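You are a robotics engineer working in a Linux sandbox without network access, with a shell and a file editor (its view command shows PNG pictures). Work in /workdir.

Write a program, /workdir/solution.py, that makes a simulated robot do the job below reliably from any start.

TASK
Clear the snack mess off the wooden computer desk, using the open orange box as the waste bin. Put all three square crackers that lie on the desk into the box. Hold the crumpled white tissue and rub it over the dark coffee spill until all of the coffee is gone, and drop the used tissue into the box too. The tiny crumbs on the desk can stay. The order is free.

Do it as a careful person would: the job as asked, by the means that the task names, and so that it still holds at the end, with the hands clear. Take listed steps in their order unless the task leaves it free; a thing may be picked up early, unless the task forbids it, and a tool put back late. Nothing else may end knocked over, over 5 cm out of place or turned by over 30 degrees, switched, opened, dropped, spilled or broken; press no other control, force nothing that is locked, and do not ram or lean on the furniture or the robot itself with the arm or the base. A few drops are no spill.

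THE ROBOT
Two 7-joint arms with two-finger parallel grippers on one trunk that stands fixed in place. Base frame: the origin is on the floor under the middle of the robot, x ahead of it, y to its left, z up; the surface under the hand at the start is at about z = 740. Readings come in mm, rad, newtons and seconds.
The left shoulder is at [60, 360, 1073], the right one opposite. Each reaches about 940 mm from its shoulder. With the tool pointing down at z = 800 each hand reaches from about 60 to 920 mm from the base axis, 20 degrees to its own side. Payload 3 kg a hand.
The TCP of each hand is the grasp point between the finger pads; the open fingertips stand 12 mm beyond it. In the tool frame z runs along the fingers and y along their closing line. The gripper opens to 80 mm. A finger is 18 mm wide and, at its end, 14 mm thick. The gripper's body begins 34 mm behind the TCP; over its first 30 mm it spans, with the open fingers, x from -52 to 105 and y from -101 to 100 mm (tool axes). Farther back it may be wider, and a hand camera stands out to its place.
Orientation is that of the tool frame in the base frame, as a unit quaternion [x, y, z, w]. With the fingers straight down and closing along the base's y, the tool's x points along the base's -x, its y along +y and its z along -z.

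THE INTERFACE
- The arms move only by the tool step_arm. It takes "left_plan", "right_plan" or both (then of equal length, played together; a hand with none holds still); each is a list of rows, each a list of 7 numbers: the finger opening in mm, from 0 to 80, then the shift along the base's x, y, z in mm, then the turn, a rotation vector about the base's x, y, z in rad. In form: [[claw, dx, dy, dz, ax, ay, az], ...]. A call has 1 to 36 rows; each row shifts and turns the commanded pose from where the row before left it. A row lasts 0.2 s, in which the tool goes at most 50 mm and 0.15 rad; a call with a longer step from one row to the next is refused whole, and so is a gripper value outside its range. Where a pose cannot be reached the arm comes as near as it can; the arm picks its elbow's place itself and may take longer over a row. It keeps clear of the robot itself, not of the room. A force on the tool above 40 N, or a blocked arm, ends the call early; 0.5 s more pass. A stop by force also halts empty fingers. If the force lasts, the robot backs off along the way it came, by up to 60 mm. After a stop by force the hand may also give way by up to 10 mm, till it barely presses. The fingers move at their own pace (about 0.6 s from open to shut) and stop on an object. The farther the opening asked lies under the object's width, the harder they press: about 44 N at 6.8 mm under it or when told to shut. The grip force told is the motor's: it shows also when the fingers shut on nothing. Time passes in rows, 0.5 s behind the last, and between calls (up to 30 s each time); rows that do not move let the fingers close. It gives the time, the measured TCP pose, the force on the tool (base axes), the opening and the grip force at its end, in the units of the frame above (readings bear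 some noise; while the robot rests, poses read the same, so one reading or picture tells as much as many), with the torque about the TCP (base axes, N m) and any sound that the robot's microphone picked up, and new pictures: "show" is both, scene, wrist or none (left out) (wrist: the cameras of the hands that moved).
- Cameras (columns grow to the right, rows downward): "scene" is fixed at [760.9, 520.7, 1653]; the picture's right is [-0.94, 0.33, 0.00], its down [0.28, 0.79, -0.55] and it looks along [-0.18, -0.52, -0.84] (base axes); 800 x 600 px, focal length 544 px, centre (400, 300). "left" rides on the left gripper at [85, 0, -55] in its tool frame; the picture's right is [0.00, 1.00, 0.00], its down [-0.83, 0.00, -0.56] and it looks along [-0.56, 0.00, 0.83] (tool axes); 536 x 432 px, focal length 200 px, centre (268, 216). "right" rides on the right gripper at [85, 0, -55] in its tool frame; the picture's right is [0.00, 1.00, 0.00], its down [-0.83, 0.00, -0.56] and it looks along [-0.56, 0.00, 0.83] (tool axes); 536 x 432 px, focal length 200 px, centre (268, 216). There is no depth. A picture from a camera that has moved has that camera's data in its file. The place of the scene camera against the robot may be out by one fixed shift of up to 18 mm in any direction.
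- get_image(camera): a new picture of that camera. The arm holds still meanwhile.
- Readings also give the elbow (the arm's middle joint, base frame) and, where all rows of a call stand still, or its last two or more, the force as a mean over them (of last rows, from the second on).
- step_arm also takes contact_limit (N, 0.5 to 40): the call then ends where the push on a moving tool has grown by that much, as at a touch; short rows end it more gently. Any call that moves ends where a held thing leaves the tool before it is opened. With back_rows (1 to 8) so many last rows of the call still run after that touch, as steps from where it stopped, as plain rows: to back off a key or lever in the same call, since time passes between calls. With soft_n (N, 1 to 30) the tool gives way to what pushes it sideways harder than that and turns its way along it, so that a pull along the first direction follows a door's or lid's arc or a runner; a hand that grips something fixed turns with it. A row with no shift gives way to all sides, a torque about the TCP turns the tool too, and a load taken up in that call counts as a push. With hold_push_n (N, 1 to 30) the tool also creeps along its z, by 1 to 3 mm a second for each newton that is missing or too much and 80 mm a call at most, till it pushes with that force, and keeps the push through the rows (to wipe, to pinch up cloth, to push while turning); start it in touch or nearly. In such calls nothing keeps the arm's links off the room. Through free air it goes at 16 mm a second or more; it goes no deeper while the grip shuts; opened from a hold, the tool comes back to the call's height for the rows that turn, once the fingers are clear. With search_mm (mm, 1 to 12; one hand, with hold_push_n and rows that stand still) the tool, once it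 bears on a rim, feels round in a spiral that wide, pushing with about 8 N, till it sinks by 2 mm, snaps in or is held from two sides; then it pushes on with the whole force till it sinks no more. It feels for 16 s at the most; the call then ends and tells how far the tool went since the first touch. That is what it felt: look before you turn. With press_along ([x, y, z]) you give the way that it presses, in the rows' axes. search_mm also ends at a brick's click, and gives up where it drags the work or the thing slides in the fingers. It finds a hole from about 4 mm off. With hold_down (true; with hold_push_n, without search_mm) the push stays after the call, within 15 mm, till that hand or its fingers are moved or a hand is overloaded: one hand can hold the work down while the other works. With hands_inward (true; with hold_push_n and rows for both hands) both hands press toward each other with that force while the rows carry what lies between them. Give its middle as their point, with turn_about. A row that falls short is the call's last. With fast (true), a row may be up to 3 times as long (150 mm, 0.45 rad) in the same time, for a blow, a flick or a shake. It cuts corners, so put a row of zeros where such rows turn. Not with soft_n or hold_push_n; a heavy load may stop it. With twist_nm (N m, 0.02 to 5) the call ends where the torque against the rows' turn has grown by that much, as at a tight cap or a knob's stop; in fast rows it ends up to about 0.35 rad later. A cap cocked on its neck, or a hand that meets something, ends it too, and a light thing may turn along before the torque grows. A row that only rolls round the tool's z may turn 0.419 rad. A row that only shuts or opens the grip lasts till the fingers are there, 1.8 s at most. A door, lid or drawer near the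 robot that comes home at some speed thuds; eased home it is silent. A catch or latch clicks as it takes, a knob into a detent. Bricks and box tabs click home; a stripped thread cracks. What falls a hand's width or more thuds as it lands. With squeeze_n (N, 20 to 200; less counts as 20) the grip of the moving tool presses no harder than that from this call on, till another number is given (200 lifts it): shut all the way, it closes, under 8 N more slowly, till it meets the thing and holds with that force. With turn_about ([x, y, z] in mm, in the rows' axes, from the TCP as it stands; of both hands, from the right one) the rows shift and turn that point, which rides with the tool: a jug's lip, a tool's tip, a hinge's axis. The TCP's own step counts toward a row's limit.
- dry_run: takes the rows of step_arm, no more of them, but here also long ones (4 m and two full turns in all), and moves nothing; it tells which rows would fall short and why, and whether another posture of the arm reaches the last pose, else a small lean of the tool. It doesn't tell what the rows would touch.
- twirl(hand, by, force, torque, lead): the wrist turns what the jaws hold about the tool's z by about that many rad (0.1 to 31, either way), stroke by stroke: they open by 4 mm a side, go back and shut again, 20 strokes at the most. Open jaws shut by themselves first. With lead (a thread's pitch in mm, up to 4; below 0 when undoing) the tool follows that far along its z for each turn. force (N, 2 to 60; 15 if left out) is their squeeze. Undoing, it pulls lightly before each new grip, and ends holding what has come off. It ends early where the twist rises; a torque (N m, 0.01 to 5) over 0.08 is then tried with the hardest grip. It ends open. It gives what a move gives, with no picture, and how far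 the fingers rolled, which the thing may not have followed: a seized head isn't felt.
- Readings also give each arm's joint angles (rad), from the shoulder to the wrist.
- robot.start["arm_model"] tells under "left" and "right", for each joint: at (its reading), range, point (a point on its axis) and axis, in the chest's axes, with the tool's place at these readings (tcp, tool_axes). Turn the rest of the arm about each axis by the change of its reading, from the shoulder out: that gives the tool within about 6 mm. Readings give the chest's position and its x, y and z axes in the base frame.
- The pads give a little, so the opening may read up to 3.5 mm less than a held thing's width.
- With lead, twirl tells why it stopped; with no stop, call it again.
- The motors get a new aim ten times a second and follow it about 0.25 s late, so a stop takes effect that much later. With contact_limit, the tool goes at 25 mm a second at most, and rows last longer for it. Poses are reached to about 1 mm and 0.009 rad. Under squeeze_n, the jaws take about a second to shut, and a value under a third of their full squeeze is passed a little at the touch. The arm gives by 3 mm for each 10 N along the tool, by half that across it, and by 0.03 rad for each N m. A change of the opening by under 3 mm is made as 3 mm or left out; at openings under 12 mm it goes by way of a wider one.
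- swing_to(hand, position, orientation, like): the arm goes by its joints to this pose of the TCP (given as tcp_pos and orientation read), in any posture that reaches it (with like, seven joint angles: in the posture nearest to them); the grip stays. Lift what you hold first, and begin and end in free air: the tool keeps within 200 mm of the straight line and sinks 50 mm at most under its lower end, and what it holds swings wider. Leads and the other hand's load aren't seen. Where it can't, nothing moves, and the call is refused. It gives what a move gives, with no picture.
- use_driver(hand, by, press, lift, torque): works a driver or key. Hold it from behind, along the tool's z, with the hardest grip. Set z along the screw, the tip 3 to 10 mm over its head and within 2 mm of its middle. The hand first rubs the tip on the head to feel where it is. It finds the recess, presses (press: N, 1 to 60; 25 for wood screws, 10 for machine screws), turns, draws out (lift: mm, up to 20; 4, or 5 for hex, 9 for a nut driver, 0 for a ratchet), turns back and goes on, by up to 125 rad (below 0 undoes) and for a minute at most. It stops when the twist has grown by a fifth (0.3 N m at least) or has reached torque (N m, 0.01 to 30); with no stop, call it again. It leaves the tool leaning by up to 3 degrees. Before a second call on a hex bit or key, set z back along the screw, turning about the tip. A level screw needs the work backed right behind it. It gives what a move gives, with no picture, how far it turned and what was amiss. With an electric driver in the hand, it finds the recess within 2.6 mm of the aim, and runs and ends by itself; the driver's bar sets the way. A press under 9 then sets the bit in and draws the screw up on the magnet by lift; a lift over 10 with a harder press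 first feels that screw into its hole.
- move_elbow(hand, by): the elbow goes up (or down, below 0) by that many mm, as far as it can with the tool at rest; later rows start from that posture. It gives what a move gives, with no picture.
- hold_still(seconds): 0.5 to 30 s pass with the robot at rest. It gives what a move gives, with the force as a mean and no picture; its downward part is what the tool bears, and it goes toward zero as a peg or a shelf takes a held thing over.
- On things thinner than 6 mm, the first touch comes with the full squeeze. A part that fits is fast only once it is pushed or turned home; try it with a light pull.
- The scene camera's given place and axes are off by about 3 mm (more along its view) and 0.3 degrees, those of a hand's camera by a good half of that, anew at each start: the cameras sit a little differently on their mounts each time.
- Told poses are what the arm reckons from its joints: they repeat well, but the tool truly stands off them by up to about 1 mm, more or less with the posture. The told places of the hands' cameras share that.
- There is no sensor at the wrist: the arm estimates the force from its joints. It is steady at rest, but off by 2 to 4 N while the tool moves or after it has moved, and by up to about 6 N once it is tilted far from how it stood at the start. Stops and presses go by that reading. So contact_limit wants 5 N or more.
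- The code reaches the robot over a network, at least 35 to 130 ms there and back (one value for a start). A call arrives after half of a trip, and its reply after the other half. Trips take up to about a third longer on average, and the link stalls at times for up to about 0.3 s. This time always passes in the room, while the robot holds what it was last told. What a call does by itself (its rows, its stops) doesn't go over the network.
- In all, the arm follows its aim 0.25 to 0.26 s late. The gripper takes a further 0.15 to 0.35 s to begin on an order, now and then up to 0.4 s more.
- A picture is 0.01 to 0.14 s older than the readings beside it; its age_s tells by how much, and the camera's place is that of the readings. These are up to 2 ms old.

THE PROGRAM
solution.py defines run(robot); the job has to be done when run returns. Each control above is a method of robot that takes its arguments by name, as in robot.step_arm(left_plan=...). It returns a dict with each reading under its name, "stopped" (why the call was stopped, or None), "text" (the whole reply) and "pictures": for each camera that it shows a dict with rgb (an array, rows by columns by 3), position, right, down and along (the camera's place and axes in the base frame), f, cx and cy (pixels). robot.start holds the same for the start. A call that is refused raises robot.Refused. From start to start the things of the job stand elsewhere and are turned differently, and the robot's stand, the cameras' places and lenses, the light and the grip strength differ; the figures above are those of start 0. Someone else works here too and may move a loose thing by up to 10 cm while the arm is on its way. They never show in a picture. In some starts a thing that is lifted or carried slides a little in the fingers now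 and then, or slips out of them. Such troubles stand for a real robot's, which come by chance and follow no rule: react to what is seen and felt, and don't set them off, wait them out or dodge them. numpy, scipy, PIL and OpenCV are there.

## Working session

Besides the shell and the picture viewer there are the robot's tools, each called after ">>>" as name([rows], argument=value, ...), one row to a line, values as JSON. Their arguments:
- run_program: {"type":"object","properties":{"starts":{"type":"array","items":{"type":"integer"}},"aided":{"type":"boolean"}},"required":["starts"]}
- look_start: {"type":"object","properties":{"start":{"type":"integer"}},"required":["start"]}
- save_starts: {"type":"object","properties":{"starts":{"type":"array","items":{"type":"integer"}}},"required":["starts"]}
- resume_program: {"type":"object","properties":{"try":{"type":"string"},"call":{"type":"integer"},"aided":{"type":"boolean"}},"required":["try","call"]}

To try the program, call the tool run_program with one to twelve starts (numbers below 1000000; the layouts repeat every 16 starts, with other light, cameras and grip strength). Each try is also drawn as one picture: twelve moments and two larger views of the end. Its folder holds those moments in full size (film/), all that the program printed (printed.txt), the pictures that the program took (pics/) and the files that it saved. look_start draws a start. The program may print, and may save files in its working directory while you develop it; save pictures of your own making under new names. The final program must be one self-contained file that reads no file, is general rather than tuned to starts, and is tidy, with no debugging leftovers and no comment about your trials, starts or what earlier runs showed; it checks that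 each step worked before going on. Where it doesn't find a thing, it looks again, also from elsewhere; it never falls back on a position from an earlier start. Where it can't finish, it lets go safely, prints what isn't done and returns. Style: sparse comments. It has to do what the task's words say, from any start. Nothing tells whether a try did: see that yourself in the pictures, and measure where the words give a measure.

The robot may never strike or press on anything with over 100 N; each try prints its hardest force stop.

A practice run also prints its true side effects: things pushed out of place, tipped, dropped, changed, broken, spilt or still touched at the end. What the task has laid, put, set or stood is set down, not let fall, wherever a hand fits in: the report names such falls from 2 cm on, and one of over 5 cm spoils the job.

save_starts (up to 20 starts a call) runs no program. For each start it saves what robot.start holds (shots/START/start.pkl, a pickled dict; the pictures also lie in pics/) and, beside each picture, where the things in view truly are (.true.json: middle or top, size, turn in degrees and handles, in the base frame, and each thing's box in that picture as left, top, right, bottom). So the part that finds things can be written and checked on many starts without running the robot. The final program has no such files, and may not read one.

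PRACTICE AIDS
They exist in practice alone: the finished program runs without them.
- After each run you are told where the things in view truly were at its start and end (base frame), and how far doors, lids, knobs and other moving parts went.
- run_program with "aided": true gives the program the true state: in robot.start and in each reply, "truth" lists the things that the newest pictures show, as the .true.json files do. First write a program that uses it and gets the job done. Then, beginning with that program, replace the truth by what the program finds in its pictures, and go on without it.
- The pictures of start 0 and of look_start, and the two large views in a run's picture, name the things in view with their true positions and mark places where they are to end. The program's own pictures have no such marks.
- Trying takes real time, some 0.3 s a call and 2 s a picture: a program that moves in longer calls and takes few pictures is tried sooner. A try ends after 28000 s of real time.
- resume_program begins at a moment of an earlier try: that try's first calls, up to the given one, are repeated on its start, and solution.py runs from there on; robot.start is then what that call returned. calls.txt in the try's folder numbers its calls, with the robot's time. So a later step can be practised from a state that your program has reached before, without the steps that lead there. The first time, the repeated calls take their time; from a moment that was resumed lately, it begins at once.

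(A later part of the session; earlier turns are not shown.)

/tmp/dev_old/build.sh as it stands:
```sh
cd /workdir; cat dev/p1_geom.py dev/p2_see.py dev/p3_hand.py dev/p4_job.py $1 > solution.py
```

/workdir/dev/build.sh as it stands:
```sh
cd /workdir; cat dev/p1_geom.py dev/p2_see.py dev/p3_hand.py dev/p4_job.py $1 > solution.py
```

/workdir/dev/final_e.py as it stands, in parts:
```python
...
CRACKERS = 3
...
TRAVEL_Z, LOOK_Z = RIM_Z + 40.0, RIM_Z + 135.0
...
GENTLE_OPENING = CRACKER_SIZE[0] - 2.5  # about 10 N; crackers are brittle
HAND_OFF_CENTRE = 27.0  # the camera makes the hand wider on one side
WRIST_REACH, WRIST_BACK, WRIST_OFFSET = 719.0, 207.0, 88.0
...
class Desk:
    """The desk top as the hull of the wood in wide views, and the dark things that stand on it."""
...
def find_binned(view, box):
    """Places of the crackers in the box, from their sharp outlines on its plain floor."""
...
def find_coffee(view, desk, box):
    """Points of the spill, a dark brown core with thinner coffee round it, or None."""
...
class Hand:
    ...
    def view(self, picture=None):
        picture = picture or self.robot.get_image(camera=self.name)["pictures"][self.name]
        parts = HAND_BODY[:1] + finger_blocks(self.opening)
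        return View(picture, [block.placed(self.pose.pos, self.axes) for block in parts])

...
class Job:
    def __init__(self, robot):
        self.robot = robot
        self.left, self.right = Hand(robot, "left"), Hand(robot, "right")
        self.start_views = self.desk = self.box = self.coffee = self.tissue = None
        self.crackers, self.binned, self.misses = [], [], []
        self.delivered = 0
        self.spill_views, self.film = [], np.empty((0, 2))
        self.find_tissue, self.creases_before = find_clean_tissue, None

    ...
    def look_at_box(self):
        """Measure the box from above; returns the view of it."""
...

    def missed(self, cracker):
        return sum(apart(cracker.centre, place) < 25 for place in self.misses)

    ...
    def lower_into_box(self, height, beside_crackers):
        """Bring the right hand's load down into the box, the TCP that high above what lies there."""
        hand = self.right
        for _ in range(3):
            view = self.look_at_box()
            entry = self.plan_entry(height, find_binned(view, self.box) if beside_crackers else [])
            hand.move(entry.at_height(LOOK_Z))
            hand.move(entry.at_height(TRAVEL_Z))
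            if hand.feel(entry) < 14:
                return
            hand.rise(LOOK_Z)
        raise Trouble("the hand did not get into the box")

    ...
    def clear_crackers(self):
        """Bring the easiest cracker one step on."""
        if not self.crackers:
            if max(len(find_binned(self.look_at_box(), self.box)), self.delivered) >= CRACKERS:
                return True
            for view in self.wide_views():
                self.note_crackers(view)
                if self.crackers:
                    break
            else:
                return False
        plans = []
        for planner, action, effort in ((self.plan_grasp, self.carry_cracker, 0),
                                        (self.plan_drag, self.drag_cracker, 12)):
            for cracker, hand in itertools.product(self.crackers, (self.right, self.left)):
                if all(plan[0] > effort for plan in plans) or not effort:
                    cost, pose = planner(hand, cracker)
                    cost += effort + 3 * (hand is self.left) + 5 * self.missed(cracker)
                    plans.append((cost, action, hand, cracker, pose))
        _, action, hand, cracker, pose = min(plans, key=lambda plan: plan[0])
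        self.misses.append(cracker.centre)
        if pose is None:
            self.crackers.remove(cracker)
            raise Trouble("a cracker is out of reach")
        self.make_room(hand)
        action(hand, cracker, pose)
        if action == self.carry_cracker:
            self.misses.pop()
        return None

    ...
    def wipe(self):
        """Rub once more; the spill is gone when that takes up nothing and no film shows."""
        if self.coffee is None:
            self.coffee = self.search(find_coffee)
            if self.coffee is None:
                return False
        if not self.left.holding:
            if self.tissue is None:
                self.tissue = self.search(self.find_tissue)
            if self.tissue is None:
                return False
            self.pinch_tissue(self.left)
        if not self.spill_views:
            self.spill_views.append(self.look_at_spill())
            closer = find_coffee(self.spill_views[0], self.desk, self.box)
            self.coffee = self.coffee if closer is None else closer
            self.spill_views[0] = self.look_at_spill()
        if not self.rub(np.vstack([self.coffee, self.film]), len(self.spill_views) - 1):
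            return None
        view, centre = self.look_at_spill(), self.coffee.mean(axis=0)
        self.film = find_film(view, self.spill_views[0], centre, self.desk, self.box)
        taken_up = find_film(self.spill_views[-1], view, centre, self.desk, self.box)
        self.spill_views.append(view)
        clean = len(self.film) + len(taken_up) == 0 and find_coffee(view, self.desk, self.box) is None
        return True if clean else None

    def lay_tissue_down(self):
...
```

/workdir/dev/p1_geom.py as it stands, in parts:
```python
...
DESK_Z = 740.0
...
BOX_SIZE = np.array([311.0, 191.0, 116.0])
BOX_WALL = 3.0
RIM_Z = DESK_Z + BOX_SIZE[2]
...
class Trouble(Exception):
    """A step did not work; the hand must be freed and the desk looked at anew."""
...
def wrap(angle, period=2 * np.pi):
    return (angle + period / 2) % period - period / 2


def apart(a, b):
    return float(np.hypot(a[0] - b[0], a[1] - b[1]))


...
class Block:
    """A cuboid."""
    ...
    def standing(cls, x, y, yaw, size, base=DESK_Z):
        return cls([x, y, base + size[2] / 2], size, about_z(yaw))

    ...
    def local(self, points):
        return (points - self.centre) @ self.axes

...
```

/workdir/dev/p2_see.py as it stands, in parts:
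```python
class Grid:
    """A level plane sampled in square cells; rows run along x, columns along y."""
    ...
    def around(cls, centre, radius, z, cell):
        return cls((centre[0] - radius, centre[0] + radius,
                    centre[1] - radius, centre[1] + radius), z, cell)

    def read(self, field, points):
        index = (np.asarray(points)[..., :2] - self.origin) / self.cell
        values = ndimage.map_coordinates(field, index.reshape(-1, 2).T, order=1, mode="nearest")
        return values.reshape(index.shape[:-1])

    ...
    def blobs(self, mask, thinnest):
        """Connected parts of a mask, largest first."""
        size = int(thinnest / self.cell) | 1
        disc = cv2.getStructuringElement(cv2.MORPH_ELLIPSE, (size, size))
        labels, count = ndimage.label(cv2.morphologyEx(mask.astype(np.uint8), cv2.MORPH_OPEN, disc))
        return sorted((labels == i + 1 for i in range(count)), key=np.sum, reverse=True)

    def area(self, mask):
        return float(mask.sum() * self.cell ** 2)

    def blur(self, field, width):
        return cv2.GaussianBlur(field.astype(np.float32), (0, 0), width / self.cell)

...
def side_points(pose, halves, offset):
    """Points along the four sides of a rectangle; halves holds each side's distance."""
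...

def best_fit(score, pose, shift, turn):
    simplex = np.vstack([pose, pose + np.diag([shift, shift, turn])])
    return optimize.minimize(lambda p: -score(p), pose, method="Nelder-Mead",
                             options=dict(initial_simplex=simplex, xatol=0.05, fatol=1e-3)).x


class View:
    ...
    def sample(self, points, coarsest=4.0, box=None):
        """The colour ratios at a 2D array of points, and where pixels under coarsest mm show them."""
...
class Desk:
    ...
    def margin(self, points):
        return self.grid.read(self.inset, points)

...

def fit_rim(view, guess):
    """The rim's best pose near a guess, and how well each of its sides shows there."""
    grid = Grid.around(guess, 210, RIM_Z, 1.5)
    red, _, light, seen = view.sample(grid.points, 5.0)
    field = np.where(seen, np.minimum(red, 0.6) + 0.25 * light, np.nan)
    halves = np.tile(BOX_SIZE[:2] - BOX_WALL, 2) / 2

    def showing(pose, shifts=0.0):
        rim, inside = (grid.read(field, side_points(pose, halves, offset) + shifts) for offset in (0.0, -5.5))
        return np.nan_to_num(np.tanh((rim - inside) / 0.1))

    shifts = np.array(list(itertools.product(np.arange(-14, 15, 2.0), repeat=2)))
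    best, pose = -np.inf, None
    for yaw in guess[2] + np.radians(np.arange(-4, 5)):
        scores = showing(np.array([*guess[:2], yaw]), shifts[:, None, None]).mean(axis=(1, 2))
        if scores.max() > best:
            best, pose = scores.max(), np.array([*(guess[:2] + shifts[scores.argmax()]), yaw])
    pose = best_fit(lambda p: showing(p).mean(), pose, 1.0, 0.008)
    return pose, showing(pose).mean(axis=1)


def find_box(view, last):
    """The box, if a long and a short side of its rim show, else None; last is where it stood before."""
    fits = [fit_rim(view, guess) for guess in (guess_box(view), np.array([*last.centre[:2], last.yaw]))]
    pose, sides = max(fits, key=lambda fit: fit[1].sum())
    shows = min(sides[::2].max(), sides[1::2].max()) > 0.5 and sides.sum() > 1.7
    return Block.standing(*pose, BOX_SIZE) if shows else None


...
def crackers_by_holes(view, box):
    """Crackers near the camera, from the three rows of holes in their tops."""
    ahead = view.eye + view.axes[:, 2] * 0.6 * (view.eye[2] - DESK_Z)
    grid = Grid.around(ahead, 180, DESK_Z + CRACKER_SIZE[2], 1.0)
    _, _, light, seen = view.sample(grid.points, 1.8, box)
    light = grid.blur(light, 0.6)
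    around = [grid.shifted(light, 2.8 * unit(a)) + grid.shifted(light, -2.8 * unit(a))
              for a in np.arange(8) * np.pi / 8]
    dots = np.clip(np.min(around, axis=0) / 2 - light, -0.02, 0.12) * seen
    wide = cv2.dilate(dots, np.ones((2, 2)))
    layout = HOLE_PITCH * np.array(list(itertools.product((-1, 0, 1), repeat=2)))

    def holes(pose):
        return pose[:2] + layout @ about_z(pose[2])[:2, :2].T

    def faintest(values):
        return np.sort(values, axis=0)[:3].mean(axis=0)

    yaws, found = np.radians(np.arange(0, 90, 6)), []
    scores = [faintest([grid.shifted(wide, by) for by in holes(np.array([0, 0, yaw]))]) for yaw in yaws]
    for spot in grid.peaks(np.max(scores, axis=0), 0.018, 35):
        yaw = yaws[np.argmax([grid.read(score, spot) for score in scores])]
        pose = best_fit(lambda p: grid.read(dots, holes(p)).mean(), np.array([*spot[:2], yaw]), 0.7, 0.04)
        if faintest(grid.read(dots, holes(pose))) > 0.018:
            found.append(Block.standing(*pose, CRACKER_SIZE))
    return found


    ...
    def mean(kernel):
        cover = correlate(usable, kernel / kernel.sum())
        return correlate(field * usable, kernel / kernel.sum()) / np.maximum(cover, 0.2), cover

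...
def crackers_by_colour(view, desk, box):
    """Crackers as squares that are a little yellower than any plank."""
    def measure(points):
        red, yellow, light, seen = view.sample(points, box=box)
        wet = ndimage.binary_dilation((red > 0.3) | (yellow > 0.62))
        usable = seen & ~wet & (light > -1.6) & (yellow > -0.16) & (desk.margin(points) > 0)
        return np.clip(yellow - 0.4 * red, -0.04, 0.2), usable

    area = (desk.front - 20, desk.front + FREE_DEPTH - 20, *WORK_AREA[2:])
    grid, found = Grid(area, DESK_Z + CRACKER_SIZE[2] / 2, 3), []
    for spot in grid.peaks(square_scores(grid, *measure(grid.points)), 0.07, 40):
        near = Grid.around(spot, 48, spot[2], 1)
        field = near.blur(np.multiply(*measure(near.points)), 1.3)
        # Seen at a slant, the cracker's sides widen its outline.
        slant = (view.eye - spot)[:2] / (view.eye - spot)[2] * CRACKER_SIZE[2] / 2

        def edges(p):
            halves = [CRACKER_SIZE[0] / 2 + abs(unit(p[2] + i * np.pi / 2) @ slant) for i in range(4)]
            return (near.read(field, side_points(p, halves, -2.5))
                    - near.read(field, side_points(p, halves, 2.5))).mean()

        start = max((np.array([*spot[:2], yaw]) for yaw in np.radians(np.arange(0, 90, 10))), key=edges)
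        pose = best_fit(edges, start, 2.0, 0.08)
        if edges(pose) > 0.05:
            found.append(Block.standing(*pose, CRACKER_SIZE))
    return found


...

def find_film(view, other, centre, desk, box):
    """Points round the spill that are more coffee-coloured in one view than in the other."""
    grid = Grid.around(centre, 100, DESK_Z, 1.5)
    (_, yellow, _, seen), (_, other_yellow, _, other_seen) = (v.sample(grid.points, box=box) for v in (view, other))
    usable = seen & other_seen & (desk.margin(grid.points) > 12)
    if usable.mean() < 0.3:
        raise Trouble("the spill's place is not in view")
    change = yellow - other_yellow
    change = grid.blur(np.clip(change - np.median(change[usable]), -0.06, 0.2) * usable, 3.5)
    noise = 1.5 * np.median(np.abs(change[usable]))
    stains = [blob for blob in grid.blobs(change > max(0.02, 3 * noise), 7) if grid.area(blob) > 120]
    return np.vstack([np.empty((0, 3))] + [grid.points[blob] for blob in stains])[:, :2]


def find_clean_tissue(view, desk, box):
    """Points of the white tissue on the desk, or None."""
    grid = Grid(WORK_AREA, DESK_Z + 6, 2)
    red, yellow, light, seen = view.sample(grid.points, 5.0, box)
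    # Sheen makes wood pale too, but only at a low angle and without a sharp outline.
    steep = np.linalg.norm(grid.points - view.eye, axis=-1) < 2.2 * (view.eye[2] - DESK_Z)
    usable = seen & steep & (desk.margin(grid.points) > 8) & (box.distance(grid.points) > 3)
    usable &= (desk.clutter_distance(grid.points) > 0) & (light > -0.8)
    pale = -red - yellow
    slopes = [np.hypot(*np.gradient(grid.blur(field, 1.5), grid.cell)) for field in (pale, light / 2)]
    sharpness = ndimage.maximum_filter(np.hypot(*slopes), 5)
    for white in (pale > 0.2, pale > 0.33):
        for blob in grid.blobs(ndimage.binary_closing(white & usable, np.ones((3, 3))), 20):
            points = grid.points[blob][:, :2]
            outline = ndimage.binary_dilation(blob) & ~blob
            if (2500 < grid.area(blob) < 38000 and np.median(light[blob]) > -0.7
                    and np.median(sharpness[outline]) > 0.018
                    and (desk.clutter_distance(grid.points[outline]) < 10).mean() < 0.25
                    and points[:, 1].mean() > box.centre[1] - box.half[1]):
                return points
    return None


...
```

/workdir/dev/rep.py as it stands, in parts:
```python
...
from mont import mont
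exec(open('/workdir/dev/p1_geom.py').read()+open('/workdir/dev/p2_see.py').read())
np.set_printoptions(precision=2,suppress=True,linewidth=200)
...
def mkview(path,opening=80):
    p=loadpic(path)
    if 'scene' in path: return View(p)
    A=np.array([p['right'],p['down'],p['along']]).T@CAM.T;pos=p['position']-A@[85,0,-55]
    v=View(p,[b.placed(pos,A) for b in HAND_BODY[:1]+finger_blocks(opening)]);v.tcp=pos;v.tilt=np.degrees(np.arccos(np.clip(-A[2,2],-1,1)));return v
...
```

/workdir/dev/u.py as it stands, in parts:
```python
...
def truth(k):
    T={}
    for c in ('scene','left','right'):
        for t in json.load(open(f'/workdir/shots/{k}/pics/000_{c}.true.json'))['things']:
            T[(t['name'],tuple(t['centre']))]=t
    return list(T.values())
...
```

View /tmp/s.png

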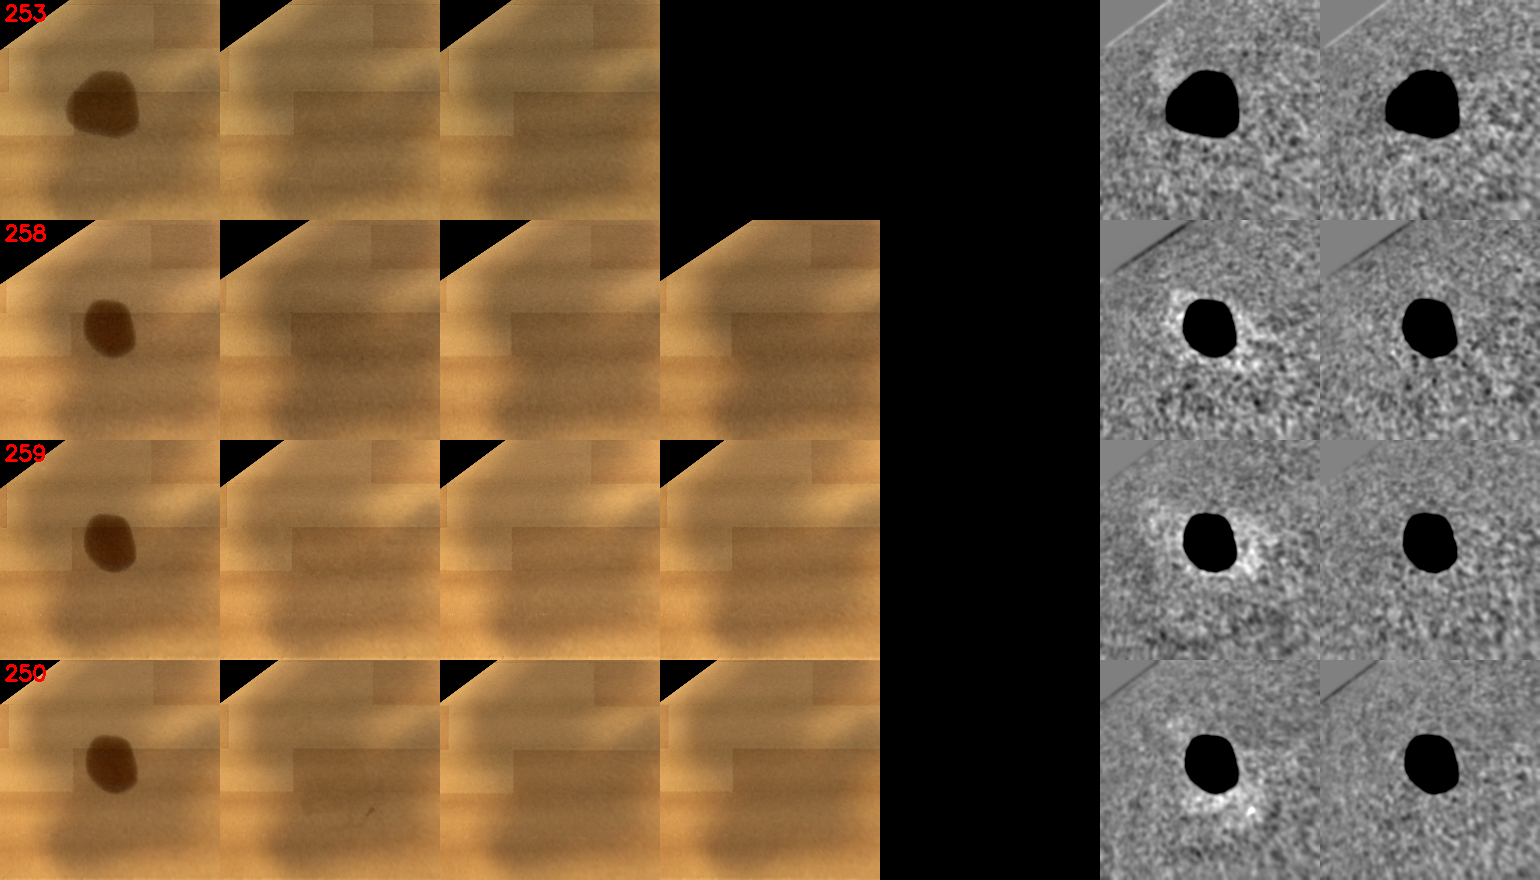

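View /tmp/b.png

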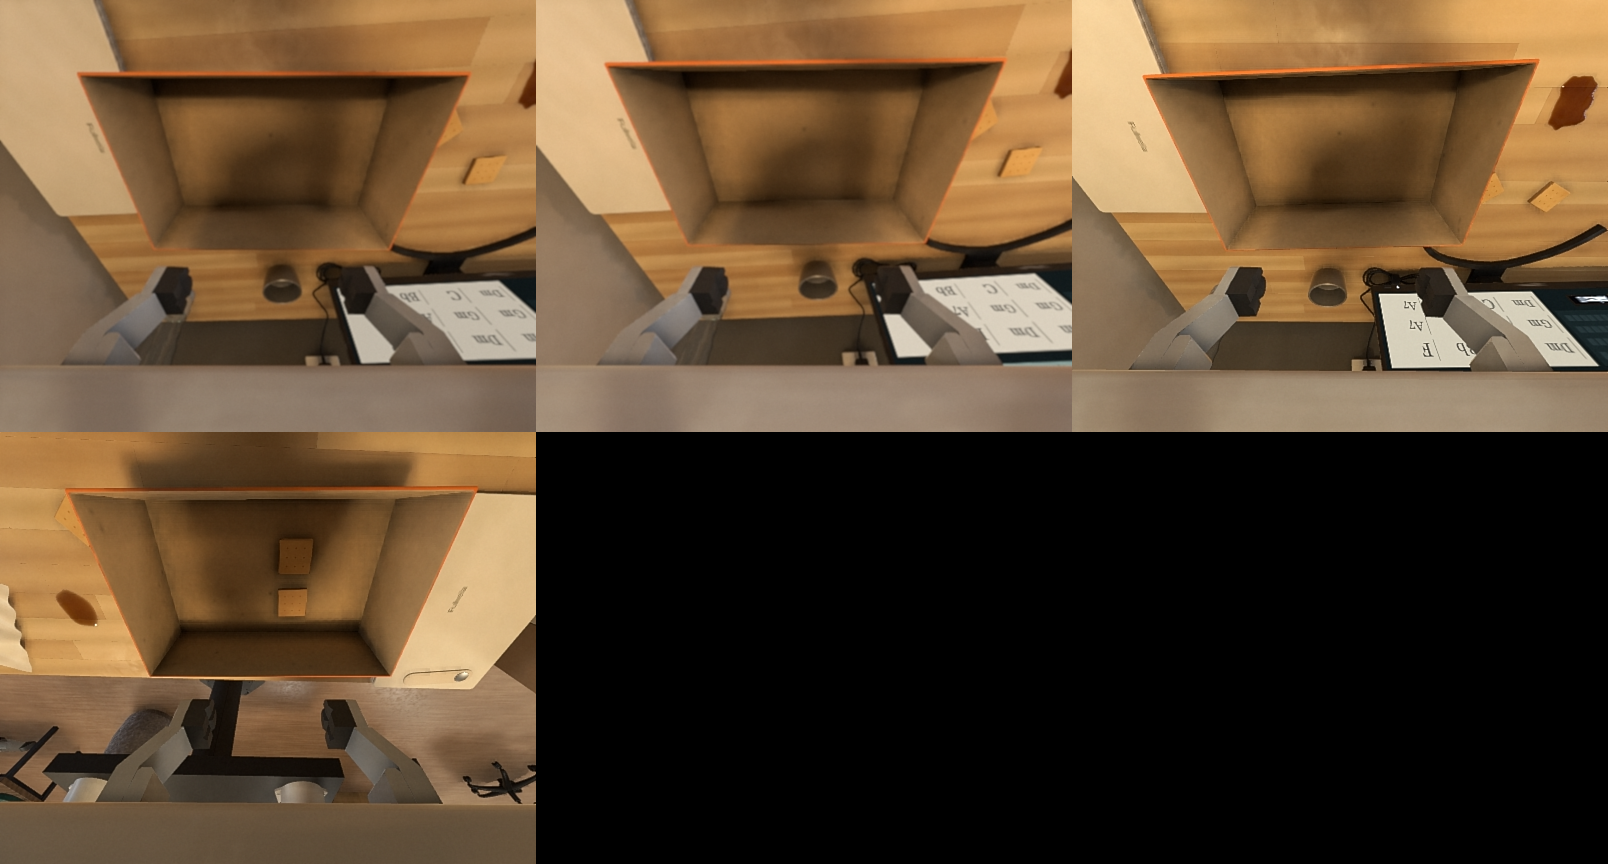

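```bash
cd /workdir && grep -n "best_fit" dev/p*.py && python3 - <<'EOF'
p='dev/p1_geom.py';s=open(p).read()
print('best_fit' in s)
for p in ('dev/p1_geom.py','dev/p2_see.py'):
    s=open(p).read()
    s=s.replace('''def best_fit(score, pose, shift, turn):
    simplex = np.vstack([pose, pose + np.diag([shift, shift, turn])])''','''def best_fit(score, pose, first_steps):
    simplex = np.vstack([pose, pose + np.diag(first_steps)])''')
    s=s.replace("np.array([*spot[:2], yaw]), 0.7, 0.04)","np.array([*spot[:2], yaw]), (0.7, 0.7, 0.04))")
    s=s.replace("best_fit(edges, start, 2.0, 0.08)","best_fit(edges, start, (2.0, 2.0, 0.08))")
    if 'def fit_rim' in s:
        old=s[s.index('def fit_rim'):s.index('def find_box')]
        new='''def fit_rim(view, guess):
    """The rim's best pose near a guess, and how well each of its sides shows there."""
    grid = Grid.around(guess, 210, RIM_Z, 1.5)
    red, _, light, seen = view.sample(grid.points, 5.0)
    field = np.where(seen, np.minimum(red, 0.6) + 0.25 * light, np.nan)
    halves = np.tile(BOX_SIZE[:2] - BOX_WALL, 2) / 2

    # A fit is x, y, yaw and a scale that takes up the error in the camera's height.
    def showing(fit, shifts=0.0):
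        rim, inside = (grid.read(field, side_points(fit, fit[3] * halves, offset) + shifts) for offset in (0.0, -5.5))
        return np.nan_to_num(np.tanh((rim - inside) / 0.1))

    def score(fit, shifts=0.0):
        return showing(fit, shifts).mean(axis=(-2, -1)) - 50 * (fit[3] - 1) ** 2

    shifts = np.array(list(itertools.product(np.arange(-14, 15, 2.0), repeat=2)))
    best, fit = -np.inf, None
    for yaw, scale in itertools.product(guess[2] + np.radians(np.arange(-4, 5)), (0.98, 1.0, 1.02)):
        scores = score(np.array([*guess[:2], yaw, scale]), shifts[:, None, None])
        if scores.max() > best:
            best, fit = scores.max(), np.array([*(guess[:2] + shifts[scores.argmax()]), yaw, scale])
    fit = best_fit(score, fit, (1.0, 1.0, 0.008, 0.008))
    return fit[:3], showing(fit).mean(axis=1)


'''
        s=s.replace(old,new)
        old=s[s.index('def find_film'):s.index('def find_clean_tissue')]
        new='''def find_film(view, other, centre, desk, box):
    """Points round the spill that are more coffee-coloured in one view than in the other."""
    grid = Grid.around(centre, 100, DESK_Z, 1.5)
    (*colour, seen), (*other_colour, other_seen) = (v.sample(grid.points, box=box) for v in (view, other))
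    usable = seen & other_seen & (desk.margin(grid.points) > 12)
    if usable.mean() < 0.3:
        raise Trouble("the spill's place is not in view")
    _, yellower, lighter = (change - np.median(change[usable]) for change in np.subtract(colour, other_colour))
    yellower = grid.blur(np.clip(yellower, -0.06, 0.2) * usable, 3.5)
    noise = 1.5 * np.median(np.abs(yellower[usable]))
    # Wood that comes out of a shadow turns yellower too, but also lighter.
    stains = [blob for blob in grid.blobs(yellower > max(0.02, 3 * noise), 7)
              if grid.area(blob) > 120 and lighter[blob].mean() < 0.08]
    return np.vstack([np.empty((0, 3))] + [grid.points[blob] for blob in stains])[:, :2]


'''
        s=s.replace(old,new)
    open(p,'w').write(s)
EOF
sh dev/build.sh; cat > /tmp/c6.py <<'EOF'
exec(open('/workdir/dev/rep.py').read())
import os,time,final_e as O
from multiprocessing import Pool
def one(run):
    cv2.setNumThreads(1)
    k=int(run.split('start')[1])%16;b=[t for t in truth(k) if 'box' in t['name']][0]
    box=Block.standing(*b['centre'][:2],np.radians(b['yaw']),BOX_SIZE)
    out=[]
    for f in sorted(glob.glob(f'/workdir/runs/{run}/pics/*_right.png'))[1:]:
        v=mkview(f,54)
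        if apart(v.tcp,box.centre)<60 and v.tcp[2]>970:
            r=[]
            for fn in (O.find_box,find_box):
                t=time.time();bb=fn(v,box)
                r+=[np.nan]*3 if bb is None else [*np.abs(box.local(bb.centre)[:2]),abs(np.degrees(wrap(bb.yaw-box.yaw,np.pi)))]
                r.append(time.time()-t)
            out.append(r)
    return run,np.array(out)
runs=[r for r in sorted(os.listdir('/workdir/runs')) if r[:3] in('016','019','027','041','043')]
A=[]
with Pool(os.cpu_count()) as P:
    for run,a in P.imap(one,runs):
        A.append(a);print(run[-3:],len(a),'old miss',np.isnan(a[:,0]).sum(),np.nanmax(a[:,:3],0).round(1),'new miss',np.isnan(a[:,4]).sum(),np.nanmax(a[:,4:7],0).round(1))
A=np.vstack(A);print(len(A),np.isnan(A).sum(0),np.nanmean(A,0),np.nanmax(A,0))
EOF
nproc; timeout 560 python3 /tmp/c6.py
```

```text
dev/p2_see.py:72:def best_fit(score, pose, shift, turn):
dev/p2_see.py:183:    pose = best_fit(lambda p: showing(p).mean(), pose, 1.0, 0.008)
dev/p2_see.py:246:        pose = best_fit(lambda p: grid.read(dots, holes(p)).mean(), np.array([*spot[:2], yaw]), 0.7, 0.04)
dev/p2_see.py:295:        pose = best_fit(edges, start, 2.0, 0.08)
False
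2
100 8 old miss 0 [2.  2.1 0.3] new miss 0 [1.6 2.1 0.1]
101 8 old miss 0 [1.7 4.1 0.2] new miss 0 [2.  4.6 0. ]
102 8 old miss 0 [2.  3.6 0.3] new miss 0 [1.6 3.7 0.3]
103 8 old miss 0 [1.  3.  0.3] new miss 0 [1.2 3.6 0.4]
104 8 old miss 0 [1.5 2.5 0.2] new miss 0 [1.5 2.7 0.3]
105 8 old miss 0 [1.  1.6 0.4] new miss 0 [0.7 2.  0.1]
107 8 old miss 0 [2.1 4.9 0.2] new miss 0 [2.2 4.8 0.3]
108 8 old miss 0 [5.5 1.5 0.2] new miss 0 [2.1 1.4 0.4]
109 8 old miss 0 [4.5 1.9 0.1] new miss 0 [4.5 1.7 0.1]
110 8 old miss 0 [1.1 2.3 0.2] new miss 0 [0.9 2.4 0.3]
111 7 old miss 0 [1.9 1.8 0.2] new miss 0 [1.7 1.7 0.2]
112 8 old miss 0 [1.1 3.6 0.2] new miss 0 [1.3 3.6 0.2]
208 11 old miss 0 [0.6 3.7 0.4] new miss 0 [0.6 3.8 0.4]
209 11 old miss 0 [2.2 2.4 0.6] new miss 0 [2.  2.  0.6]
210 11 old miss 0 [7.2 4.7 1.2] new miss 0 [8.6 5.3 0.2]
211 11 old miss 0 [3.4 0.8 0.4] new miss 0 [3.1 1.1 0.4]
212 11 old miss 0 [2.  4.3 0.2] new miss 0 [2.3 4.2 0.1]
213 11 old miss 0 [0.6 0.7 0.2] new miss 0 [0.8 0.8 0.1]
214 11 old miss 0 [4.  2.1 0.1] new miss 0 [4.1 2.1 0.1]
215 11 old miss 0 [2.5 2.6 0.3] new miss 0 [2.3 2.8 0.3]
216 11 old miss 0 [2.6 3.  0.4] new miss 0 [3.  3.2 0.2]
217 11 old miss 0 [1.5 0.5 0.1] new miss 0 [1.5 0.4 0.2]
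218 11 old miss 0 [3.1 1.4 0.2] new miss 0 [3.1 1.5 0.2]
219 12 old miss 0 [1.9 3.1 0.3] new miss 0 [1.7 3.1 0.4]
220 11 old miss 0 [2.  3.1 0.3] new miss 0 [1.6 3.2 0.4]
221 11 old miss 0 [0.5 2.8 0.3] new miss 0 [0.6 2.8 0.2]
222 11 old miss 0 [4.3 2.3 0.4] new miss 0 [4.3 2.4 0.4]
223 15 old miss 0 [2.1 2.4 0.2] new miss 0 [2.1 2.1 0.2]
224 10 old miss 0 [0.7 0.5 0.2] new miss 0 [0.8 0.6 0.3]
225 11 old miss 0 [3.4 2.1 0.2] new miss 0 [3.2 2.3 0.4]
226 11 old miss 0 [1.7 1.8 0.3] new miss 0 [1.7 2.  0.3]
227 11 old miss 0 [1.3 2.2 0.5] new miss 0 [1.5 2.1 0.6]
229 11 old miss 0 [0.9 1.7 0.4] new miss 0 [0.8 1.7 0.3]
231 11 old miss 0 [4.2 1.4 0.5] new miss 0 [4.2 2.  0.5]
234 11 old miss 0 [2.  1.1 0.3] new miss 0 [1.6 1.2 0.3]
235 12 old miss 0 [2.8 1.2 0.7] new miss 0 [1.8 1.3 0.4]
236 11 old miss 0 [1.8 0.6 0.3] new miss 0 [1.6 0.8 0.3]
237 11 old miss 0 [1.5 1.5 0.2] new miss 0 [1.3 1.3 0. ]
238 11 old miss 0 [2.4 1.2 0.3] new miss 0 [2.1 1.3 0.4]
239 10 old miss 0 [2.2 1.2 0.3] new miss 0 [2.3 1.6 0.3]
240 11 old miss 0 [2.3 1.  0.4] new miss 0 [3.  1.  0.5]
241 11 old miss 0 [1.6 0.8 0.3] new miss 0 [1.4 0.8 0.3]
242 11 old miss 0 [2.1 2.4 0.3] new miss 0 [2.1 2.3 0.2]
243 26 old miss 15 [7.9 2.1 0.5] new miss 0 [3.2 3.1 0.6]
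244 12 old miss 0 [1.8 6.5 0.3] new miss 0 [1.8 6.7 0.1]
245 11 old miss 0 [1.9 1.7 0.2] new miss 0 [1.8 2.  0.1]
246 11 old miss 0 [0.5 2.5 0.1] new miss 0 [0.5 2.8 0. ]
247 11 old miss 0 [1.8 1.3 0.6] new miss 0 [1.9 1.4 0.6]
248 12 old miss 0 [5.6 1.5 0.1] new miss 0 [0.3 2.1 0.3]
249 11 old miss 0 [1.  2.5 0.1] new miss 0 [0.9 2.9 0.2]
250 11 old miss 0 [1.6 1.7 0.4] new miss 0 [1.7 1.2 0.4]
251 11 old miss 0 [1.9 1.8 0.8] new miss 0 [1.8 1.3 0.3]
252 11 old miss 0 [1.6 1.8 0.2] new miss 0 [1.7 1.7 0.3]
253 12 old miss 0 [2.4 2.2 0.2] new miss 0 [2.3 2.1 0.2]
254 11 old miss 0 [4.8 1.6 0.2] new miss 0 [3.8 1.6 0.2]
255 15 old miss 6 [6.7 4.  0.4] new miss 0 [2.2 4.7 0.3]
256 11 old miss 0 [5.8 1.9 0.6] new miss 0 [0.9 3.  0.4]
257 10 old miss 0 [2.  2.2 0.4] new miss 0 [1.8 2.2 0.4]
258 13 old miss 0 [2.  1.7 0.4] new miss 0 [1.3 1.6 0.3]
259 11 old miss 0 [2.6 2.6 0.5] new miss 0 [2.5 2.9 0.5]
650 [21 21 21  0  0  0  0  0] [1.49 1.24 0.16 0.19 1.14 1.28 0.15 0.34] [7.88 6.45 1.23 0.29 8.64 6.68 0.63 0.41]
```

```bash
cd /workdir && grep -n "self.binned\|delivered" dev/p4_job.py && python3 - <<'EOF'
p='dev/p4_job.py';s=open(p).read()
def rep(a,b):
    global s
    assert s.count(a)==1,a
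    s=s.replace(a,b)
rep("self.crackers, self.binned, self.misses = [], [], []","self.crackers, self.misses = [], []")
rep('''    def missed(self, cracker):''','''    def note_binned(self, view):
        """Places of the crackers that show in the box; one that fell in counts as delivered too."""
        places = find_binned(view, self.box)
        self.delivered = max(self.delivered, len(places))
        return places

    def missed(self, cracker):''')
rep("find_binned(view, self.box) if beside_crackers else []","self.note_binned(view) if beside_crackers else []")
rep('''            if max(len(find_binned(self.look_at_box(), self.box)), self.delivered) >= CRACKERS:
''','''            self.note_binned(self.look_at_box())
            if self.delivered >= CRACKERS:
''')
rep("        return True if clean else None\n","        return True if clean and len(self.spill_views) > LEAST_RUBS else None\n")
open(p,'w').write(s)
p='dev/p1_geom.py';s=open(p).read()
rep("HAND_OFF_CENTRE = 27.0","LEAST_RUBS = 3  # a thin film can hide in the camera's grain\nHAND_OFF_CENTRE = 27.0")
open(p,'w').write(s)
EOF
sh dev/build.sh; diff dev/final_e.py solution.py; awk 'length>120' solution.py | wc -l
cat > /tmp/c7.py <<'EOF'
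exec(open('/workdir/dev/rep.py').read())
import os,final_e as O
same=diff=0
for run in sorted(os.listdir('/workdir/runs')):
    if run[:3] not in('019','027','041','042','043'): continue
    k=int(run.split('start')[1])%16;b=[t for t in truth(k) if 'box' in t['name']][0]
    box=Block.standing(*b['centre'][:2],np.radians(b['yaw']),BOX_SIZE)
    R=[(f,mkview(f,54)) for f in sorted(glob.glob(f'/workdir/runs/{run}/pics/*_right.png'))[1:]]
    if run.endswith('210'):
        for f,v in R:
            if apart(v.tcp,box.centre)<60 and v.tcp[2]>970:
                pose,sides=fit_rim(v,np.array([*box.centre[:2],box.yaw]));print('210',f[-13:-10],box.local(np.array([*pose[:2],0]))[:2],sides)
    w=sorted(glob.glob(f'/workdir/runs/{run}/pics/*_left.png'))[1]
    desk=Desk([mkview(w)]+[mkview(f'/workdir/runs/{run}/pics/000_{c}.png') for c in('left','right')],box)
    sp=[(f,v) for f,v in R if abs(v.tilt-11.46)<1 and abs(v.tcp[2]-TRAVEL_Z)<6][1:]
    c=find_coffee(sp[0][1],desk,box).mean(0)
    for i,(f,v) in list(enumerate(sp))[1:]:
        for nm,a,b in (('F',v,sp[0][1]),('T',sp[i-1][1],v)):
            o,n=len(O.find_film(a,b,c,desk,box)),len(find_film(a,b,c,desk,box))
            if o==n: same+=1
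            else: diff+=1;print(run,i,nm,o,n)
print(same,diff)
EOF
cd /workdir/dev && python3 /tmp/c7.py
```

```text
37:        self.crackers, self.binned, self.misses = [], [], []
38:        self.delivered = 0
334:            self.delivered += 1
353:            if max(len(find_binned(self.look_at_box(), self.box)), self.delivered) >= CRACKERS:
28a29
> LEAST_RUBS = 3  # a thin film can hide in the camera's grain
221,222c222,223
< def best_fit(score, pose, shift, turn):
<     simplex = np.vstack([pose, pose + np.diag([shift, shift, turn])])
---
> def best_fit(score, pose, first_steps):
>     simplex = np.vstack([pose, pose + np.diag(first_steps)])
322,323c323,325
<     def showing(pose, shifts=0.0):
<         rim, inside = (grid.read(field, side_points(pose, halves, offset) + shifts) for offset in (0.0, -5.5))
---
>     # A fit is x, y, yaw and a scale that takes up the error in the camera's height.
>     def showing(fit, shifts=0.0):
>         rim, inside = (grid.read(field, side_points(fit, fit[3] * halves, offset) + shifts) for offset in (0.0, -5.5))
325a328,330
>     def score(fit, shifts=0.0):
>         return showing(fit, shifts).mean(axis=(-2, -1)) - 50 * (fit[3] - 1) ** 2
> 
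327,329c332,334
<     best, pose = -np.inf, None
<     for yaw in guess[2] + np.radians(np.arange(-4, 5)):
<         scores = showing(np.array([*guess[:2], yaw]), shifts[:, None, None]).mean(axis=(1, 2))
---
>     best, fit = -np.inf, None
>     for yaw, scale in itertools.product(guess[2] + np.radians(np.arange(-4, 5)), (0.98, 1.0, 1.02)):
>         scores = score(np.array([*guess[:2], yaw, scale]), shifts[:, None, None])
331,333c336,338
<             best, pose = scores.max(), np.array([*(guess[:2] + shifts[scores.argmax()]), yaw])
<     pose = best_fit(lambda p: showing(p).mean(), pose, 1.0, 0.008)
<     return pose, showing(pose).mean(axis=1)
---
>             best, fit = scores.max(), np.array([*(guess[:2] + shifts[scores.argmax()]), yaw, scale])
>     fit = best_fit(score, fit, (1.0, 1.0, 0.008, 0.008))
>     return fit[:3], showing(fit).mean(axis=1)
395c400
<         pose = best_fit(lambda p: grid.read(dots, holes(p)).mean(), np.array([*spot[:2], yaw]), 0.7, 0.04)
---
>         pose = best_fit(lambda p: grid.read(dots, holes(p)).mean(), np.array([*spot[:2], yaw]), (0.7, 0.7, 0.04))
444c449
<         pose = best_fit(edges, start, 2.0, 0.08)
---
>         pose = best_fit(edges, start, (2.0, 2.0, 0.08))
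480c485
<     (_, yellow, _, seen), (_, other_yellow, _, other_seen) = (v.sample(grid.points, box=box) for v in (view, other))
---
>     (*colour, seen), (*other_colour, other_seen) = (v.sample(grid.points, box=box) for v in (view, other))
484,487c489,494
<     change = yellow - other_yellow
<     change = grid.blur(np.clip(change - np.median(change[usable]), -0.06, 0.2) * usable, 3.5)
<     noise = 1.5 * np.median(np.abs(change[usable]))
<     stains = [blob for blob in grid.blobs(change > max(0.02, 3 * noise), 7) if grid.area(blob) > 120]
---
>     _, yellower, lighter = (change - np.median(change[usable]) for change in np.subtract(colour, other_colour))
>     yellower = grid.blur(np.clip(yellower, -0.06, 0.2) * usable, 3.5)
>     noise = 1.5 * np.median(np.abs(yellower[usable]))
>     # Wood that comes out of a shadow turns yellower too, but also lighter.
>     stains = [blob for blob in grid.blobs(yellower > max(0.02, 3 * noise), 7)
>               if grid.area(blob) > 120 and lighter[blob].mean() < 0.08]
725c732
<         self.crackers, self.binned, self.misses = [], [], []
---
>         self.crackers, self.misses = [], []
812a820,825
>     def note_binned(self, view):
>         """Places of the crackers that show in the box; one that fell in counts as delivered too."""
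>         places = find_binned(view, self.box)
>         self.delivered = max(self.delivered, len(places))
>         return places
> 
951c964
<             entry = self.plan_entry(height, find_binned(view, self.box) if beside_crackers else [])
---
>             entry = self.plan_entry(height, self.note_binned(view) if beside_crackers else [])
1041c1054,1055
<             if max(len(find_binned(self.look_at_box(), self.box)), self.delivered) >= CRACKERS:
---
>             self.note_binned(self.look_at_box())
>             if self.delivered >= CRACKERS:
1134c1148
<         return True if clean else None
---
>         return True if clean and len(self.spill_views) > LEAST_RUBS else None
0
210 003 [0.34 1.16] [0.97 1.   0.73 0.83]
210 023 [0.9  0.85] [0.97 0.73 0.77 0.99]
210 031 [0.78 0.32] [0.96 0.72 0.73 0.99]
210 046 [-0.18  0.56] [0.96 1.   0.72 0.82]
210 054 [-0.32  0.54] [0.96 1.   0.78 0.87]
210 094 [-0.28  1.11] [0.97 1.   0.77 0.53]
210 103 [-0.22  0.47] [0.97 1.   0.77 0.87]
210 104 [-0.28  0.45] [0.97 1.   0.77 0.88]
210 163 [-0.23  1.03] [0.97 1.   0.76 0.82]
210 188 [-8.64 -5.34] [ 0.98  0.98  0.03 -0.03]
210 196 [-0.33  0.54] [0.97 1.   0.76 0.85]
043_start255 3 F 833 0
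043_start255 3 T 1510 0
043_start255 4 F 991 0
043_start255 5 F 994 0
043_start255 6 F 742 0
043_start255 7 F 727 0
043_start255 8 F 820 0
301 7
```

```bash
cd /workdir && cp solution.py dev/final_f.py
```

```text
(no output)
```

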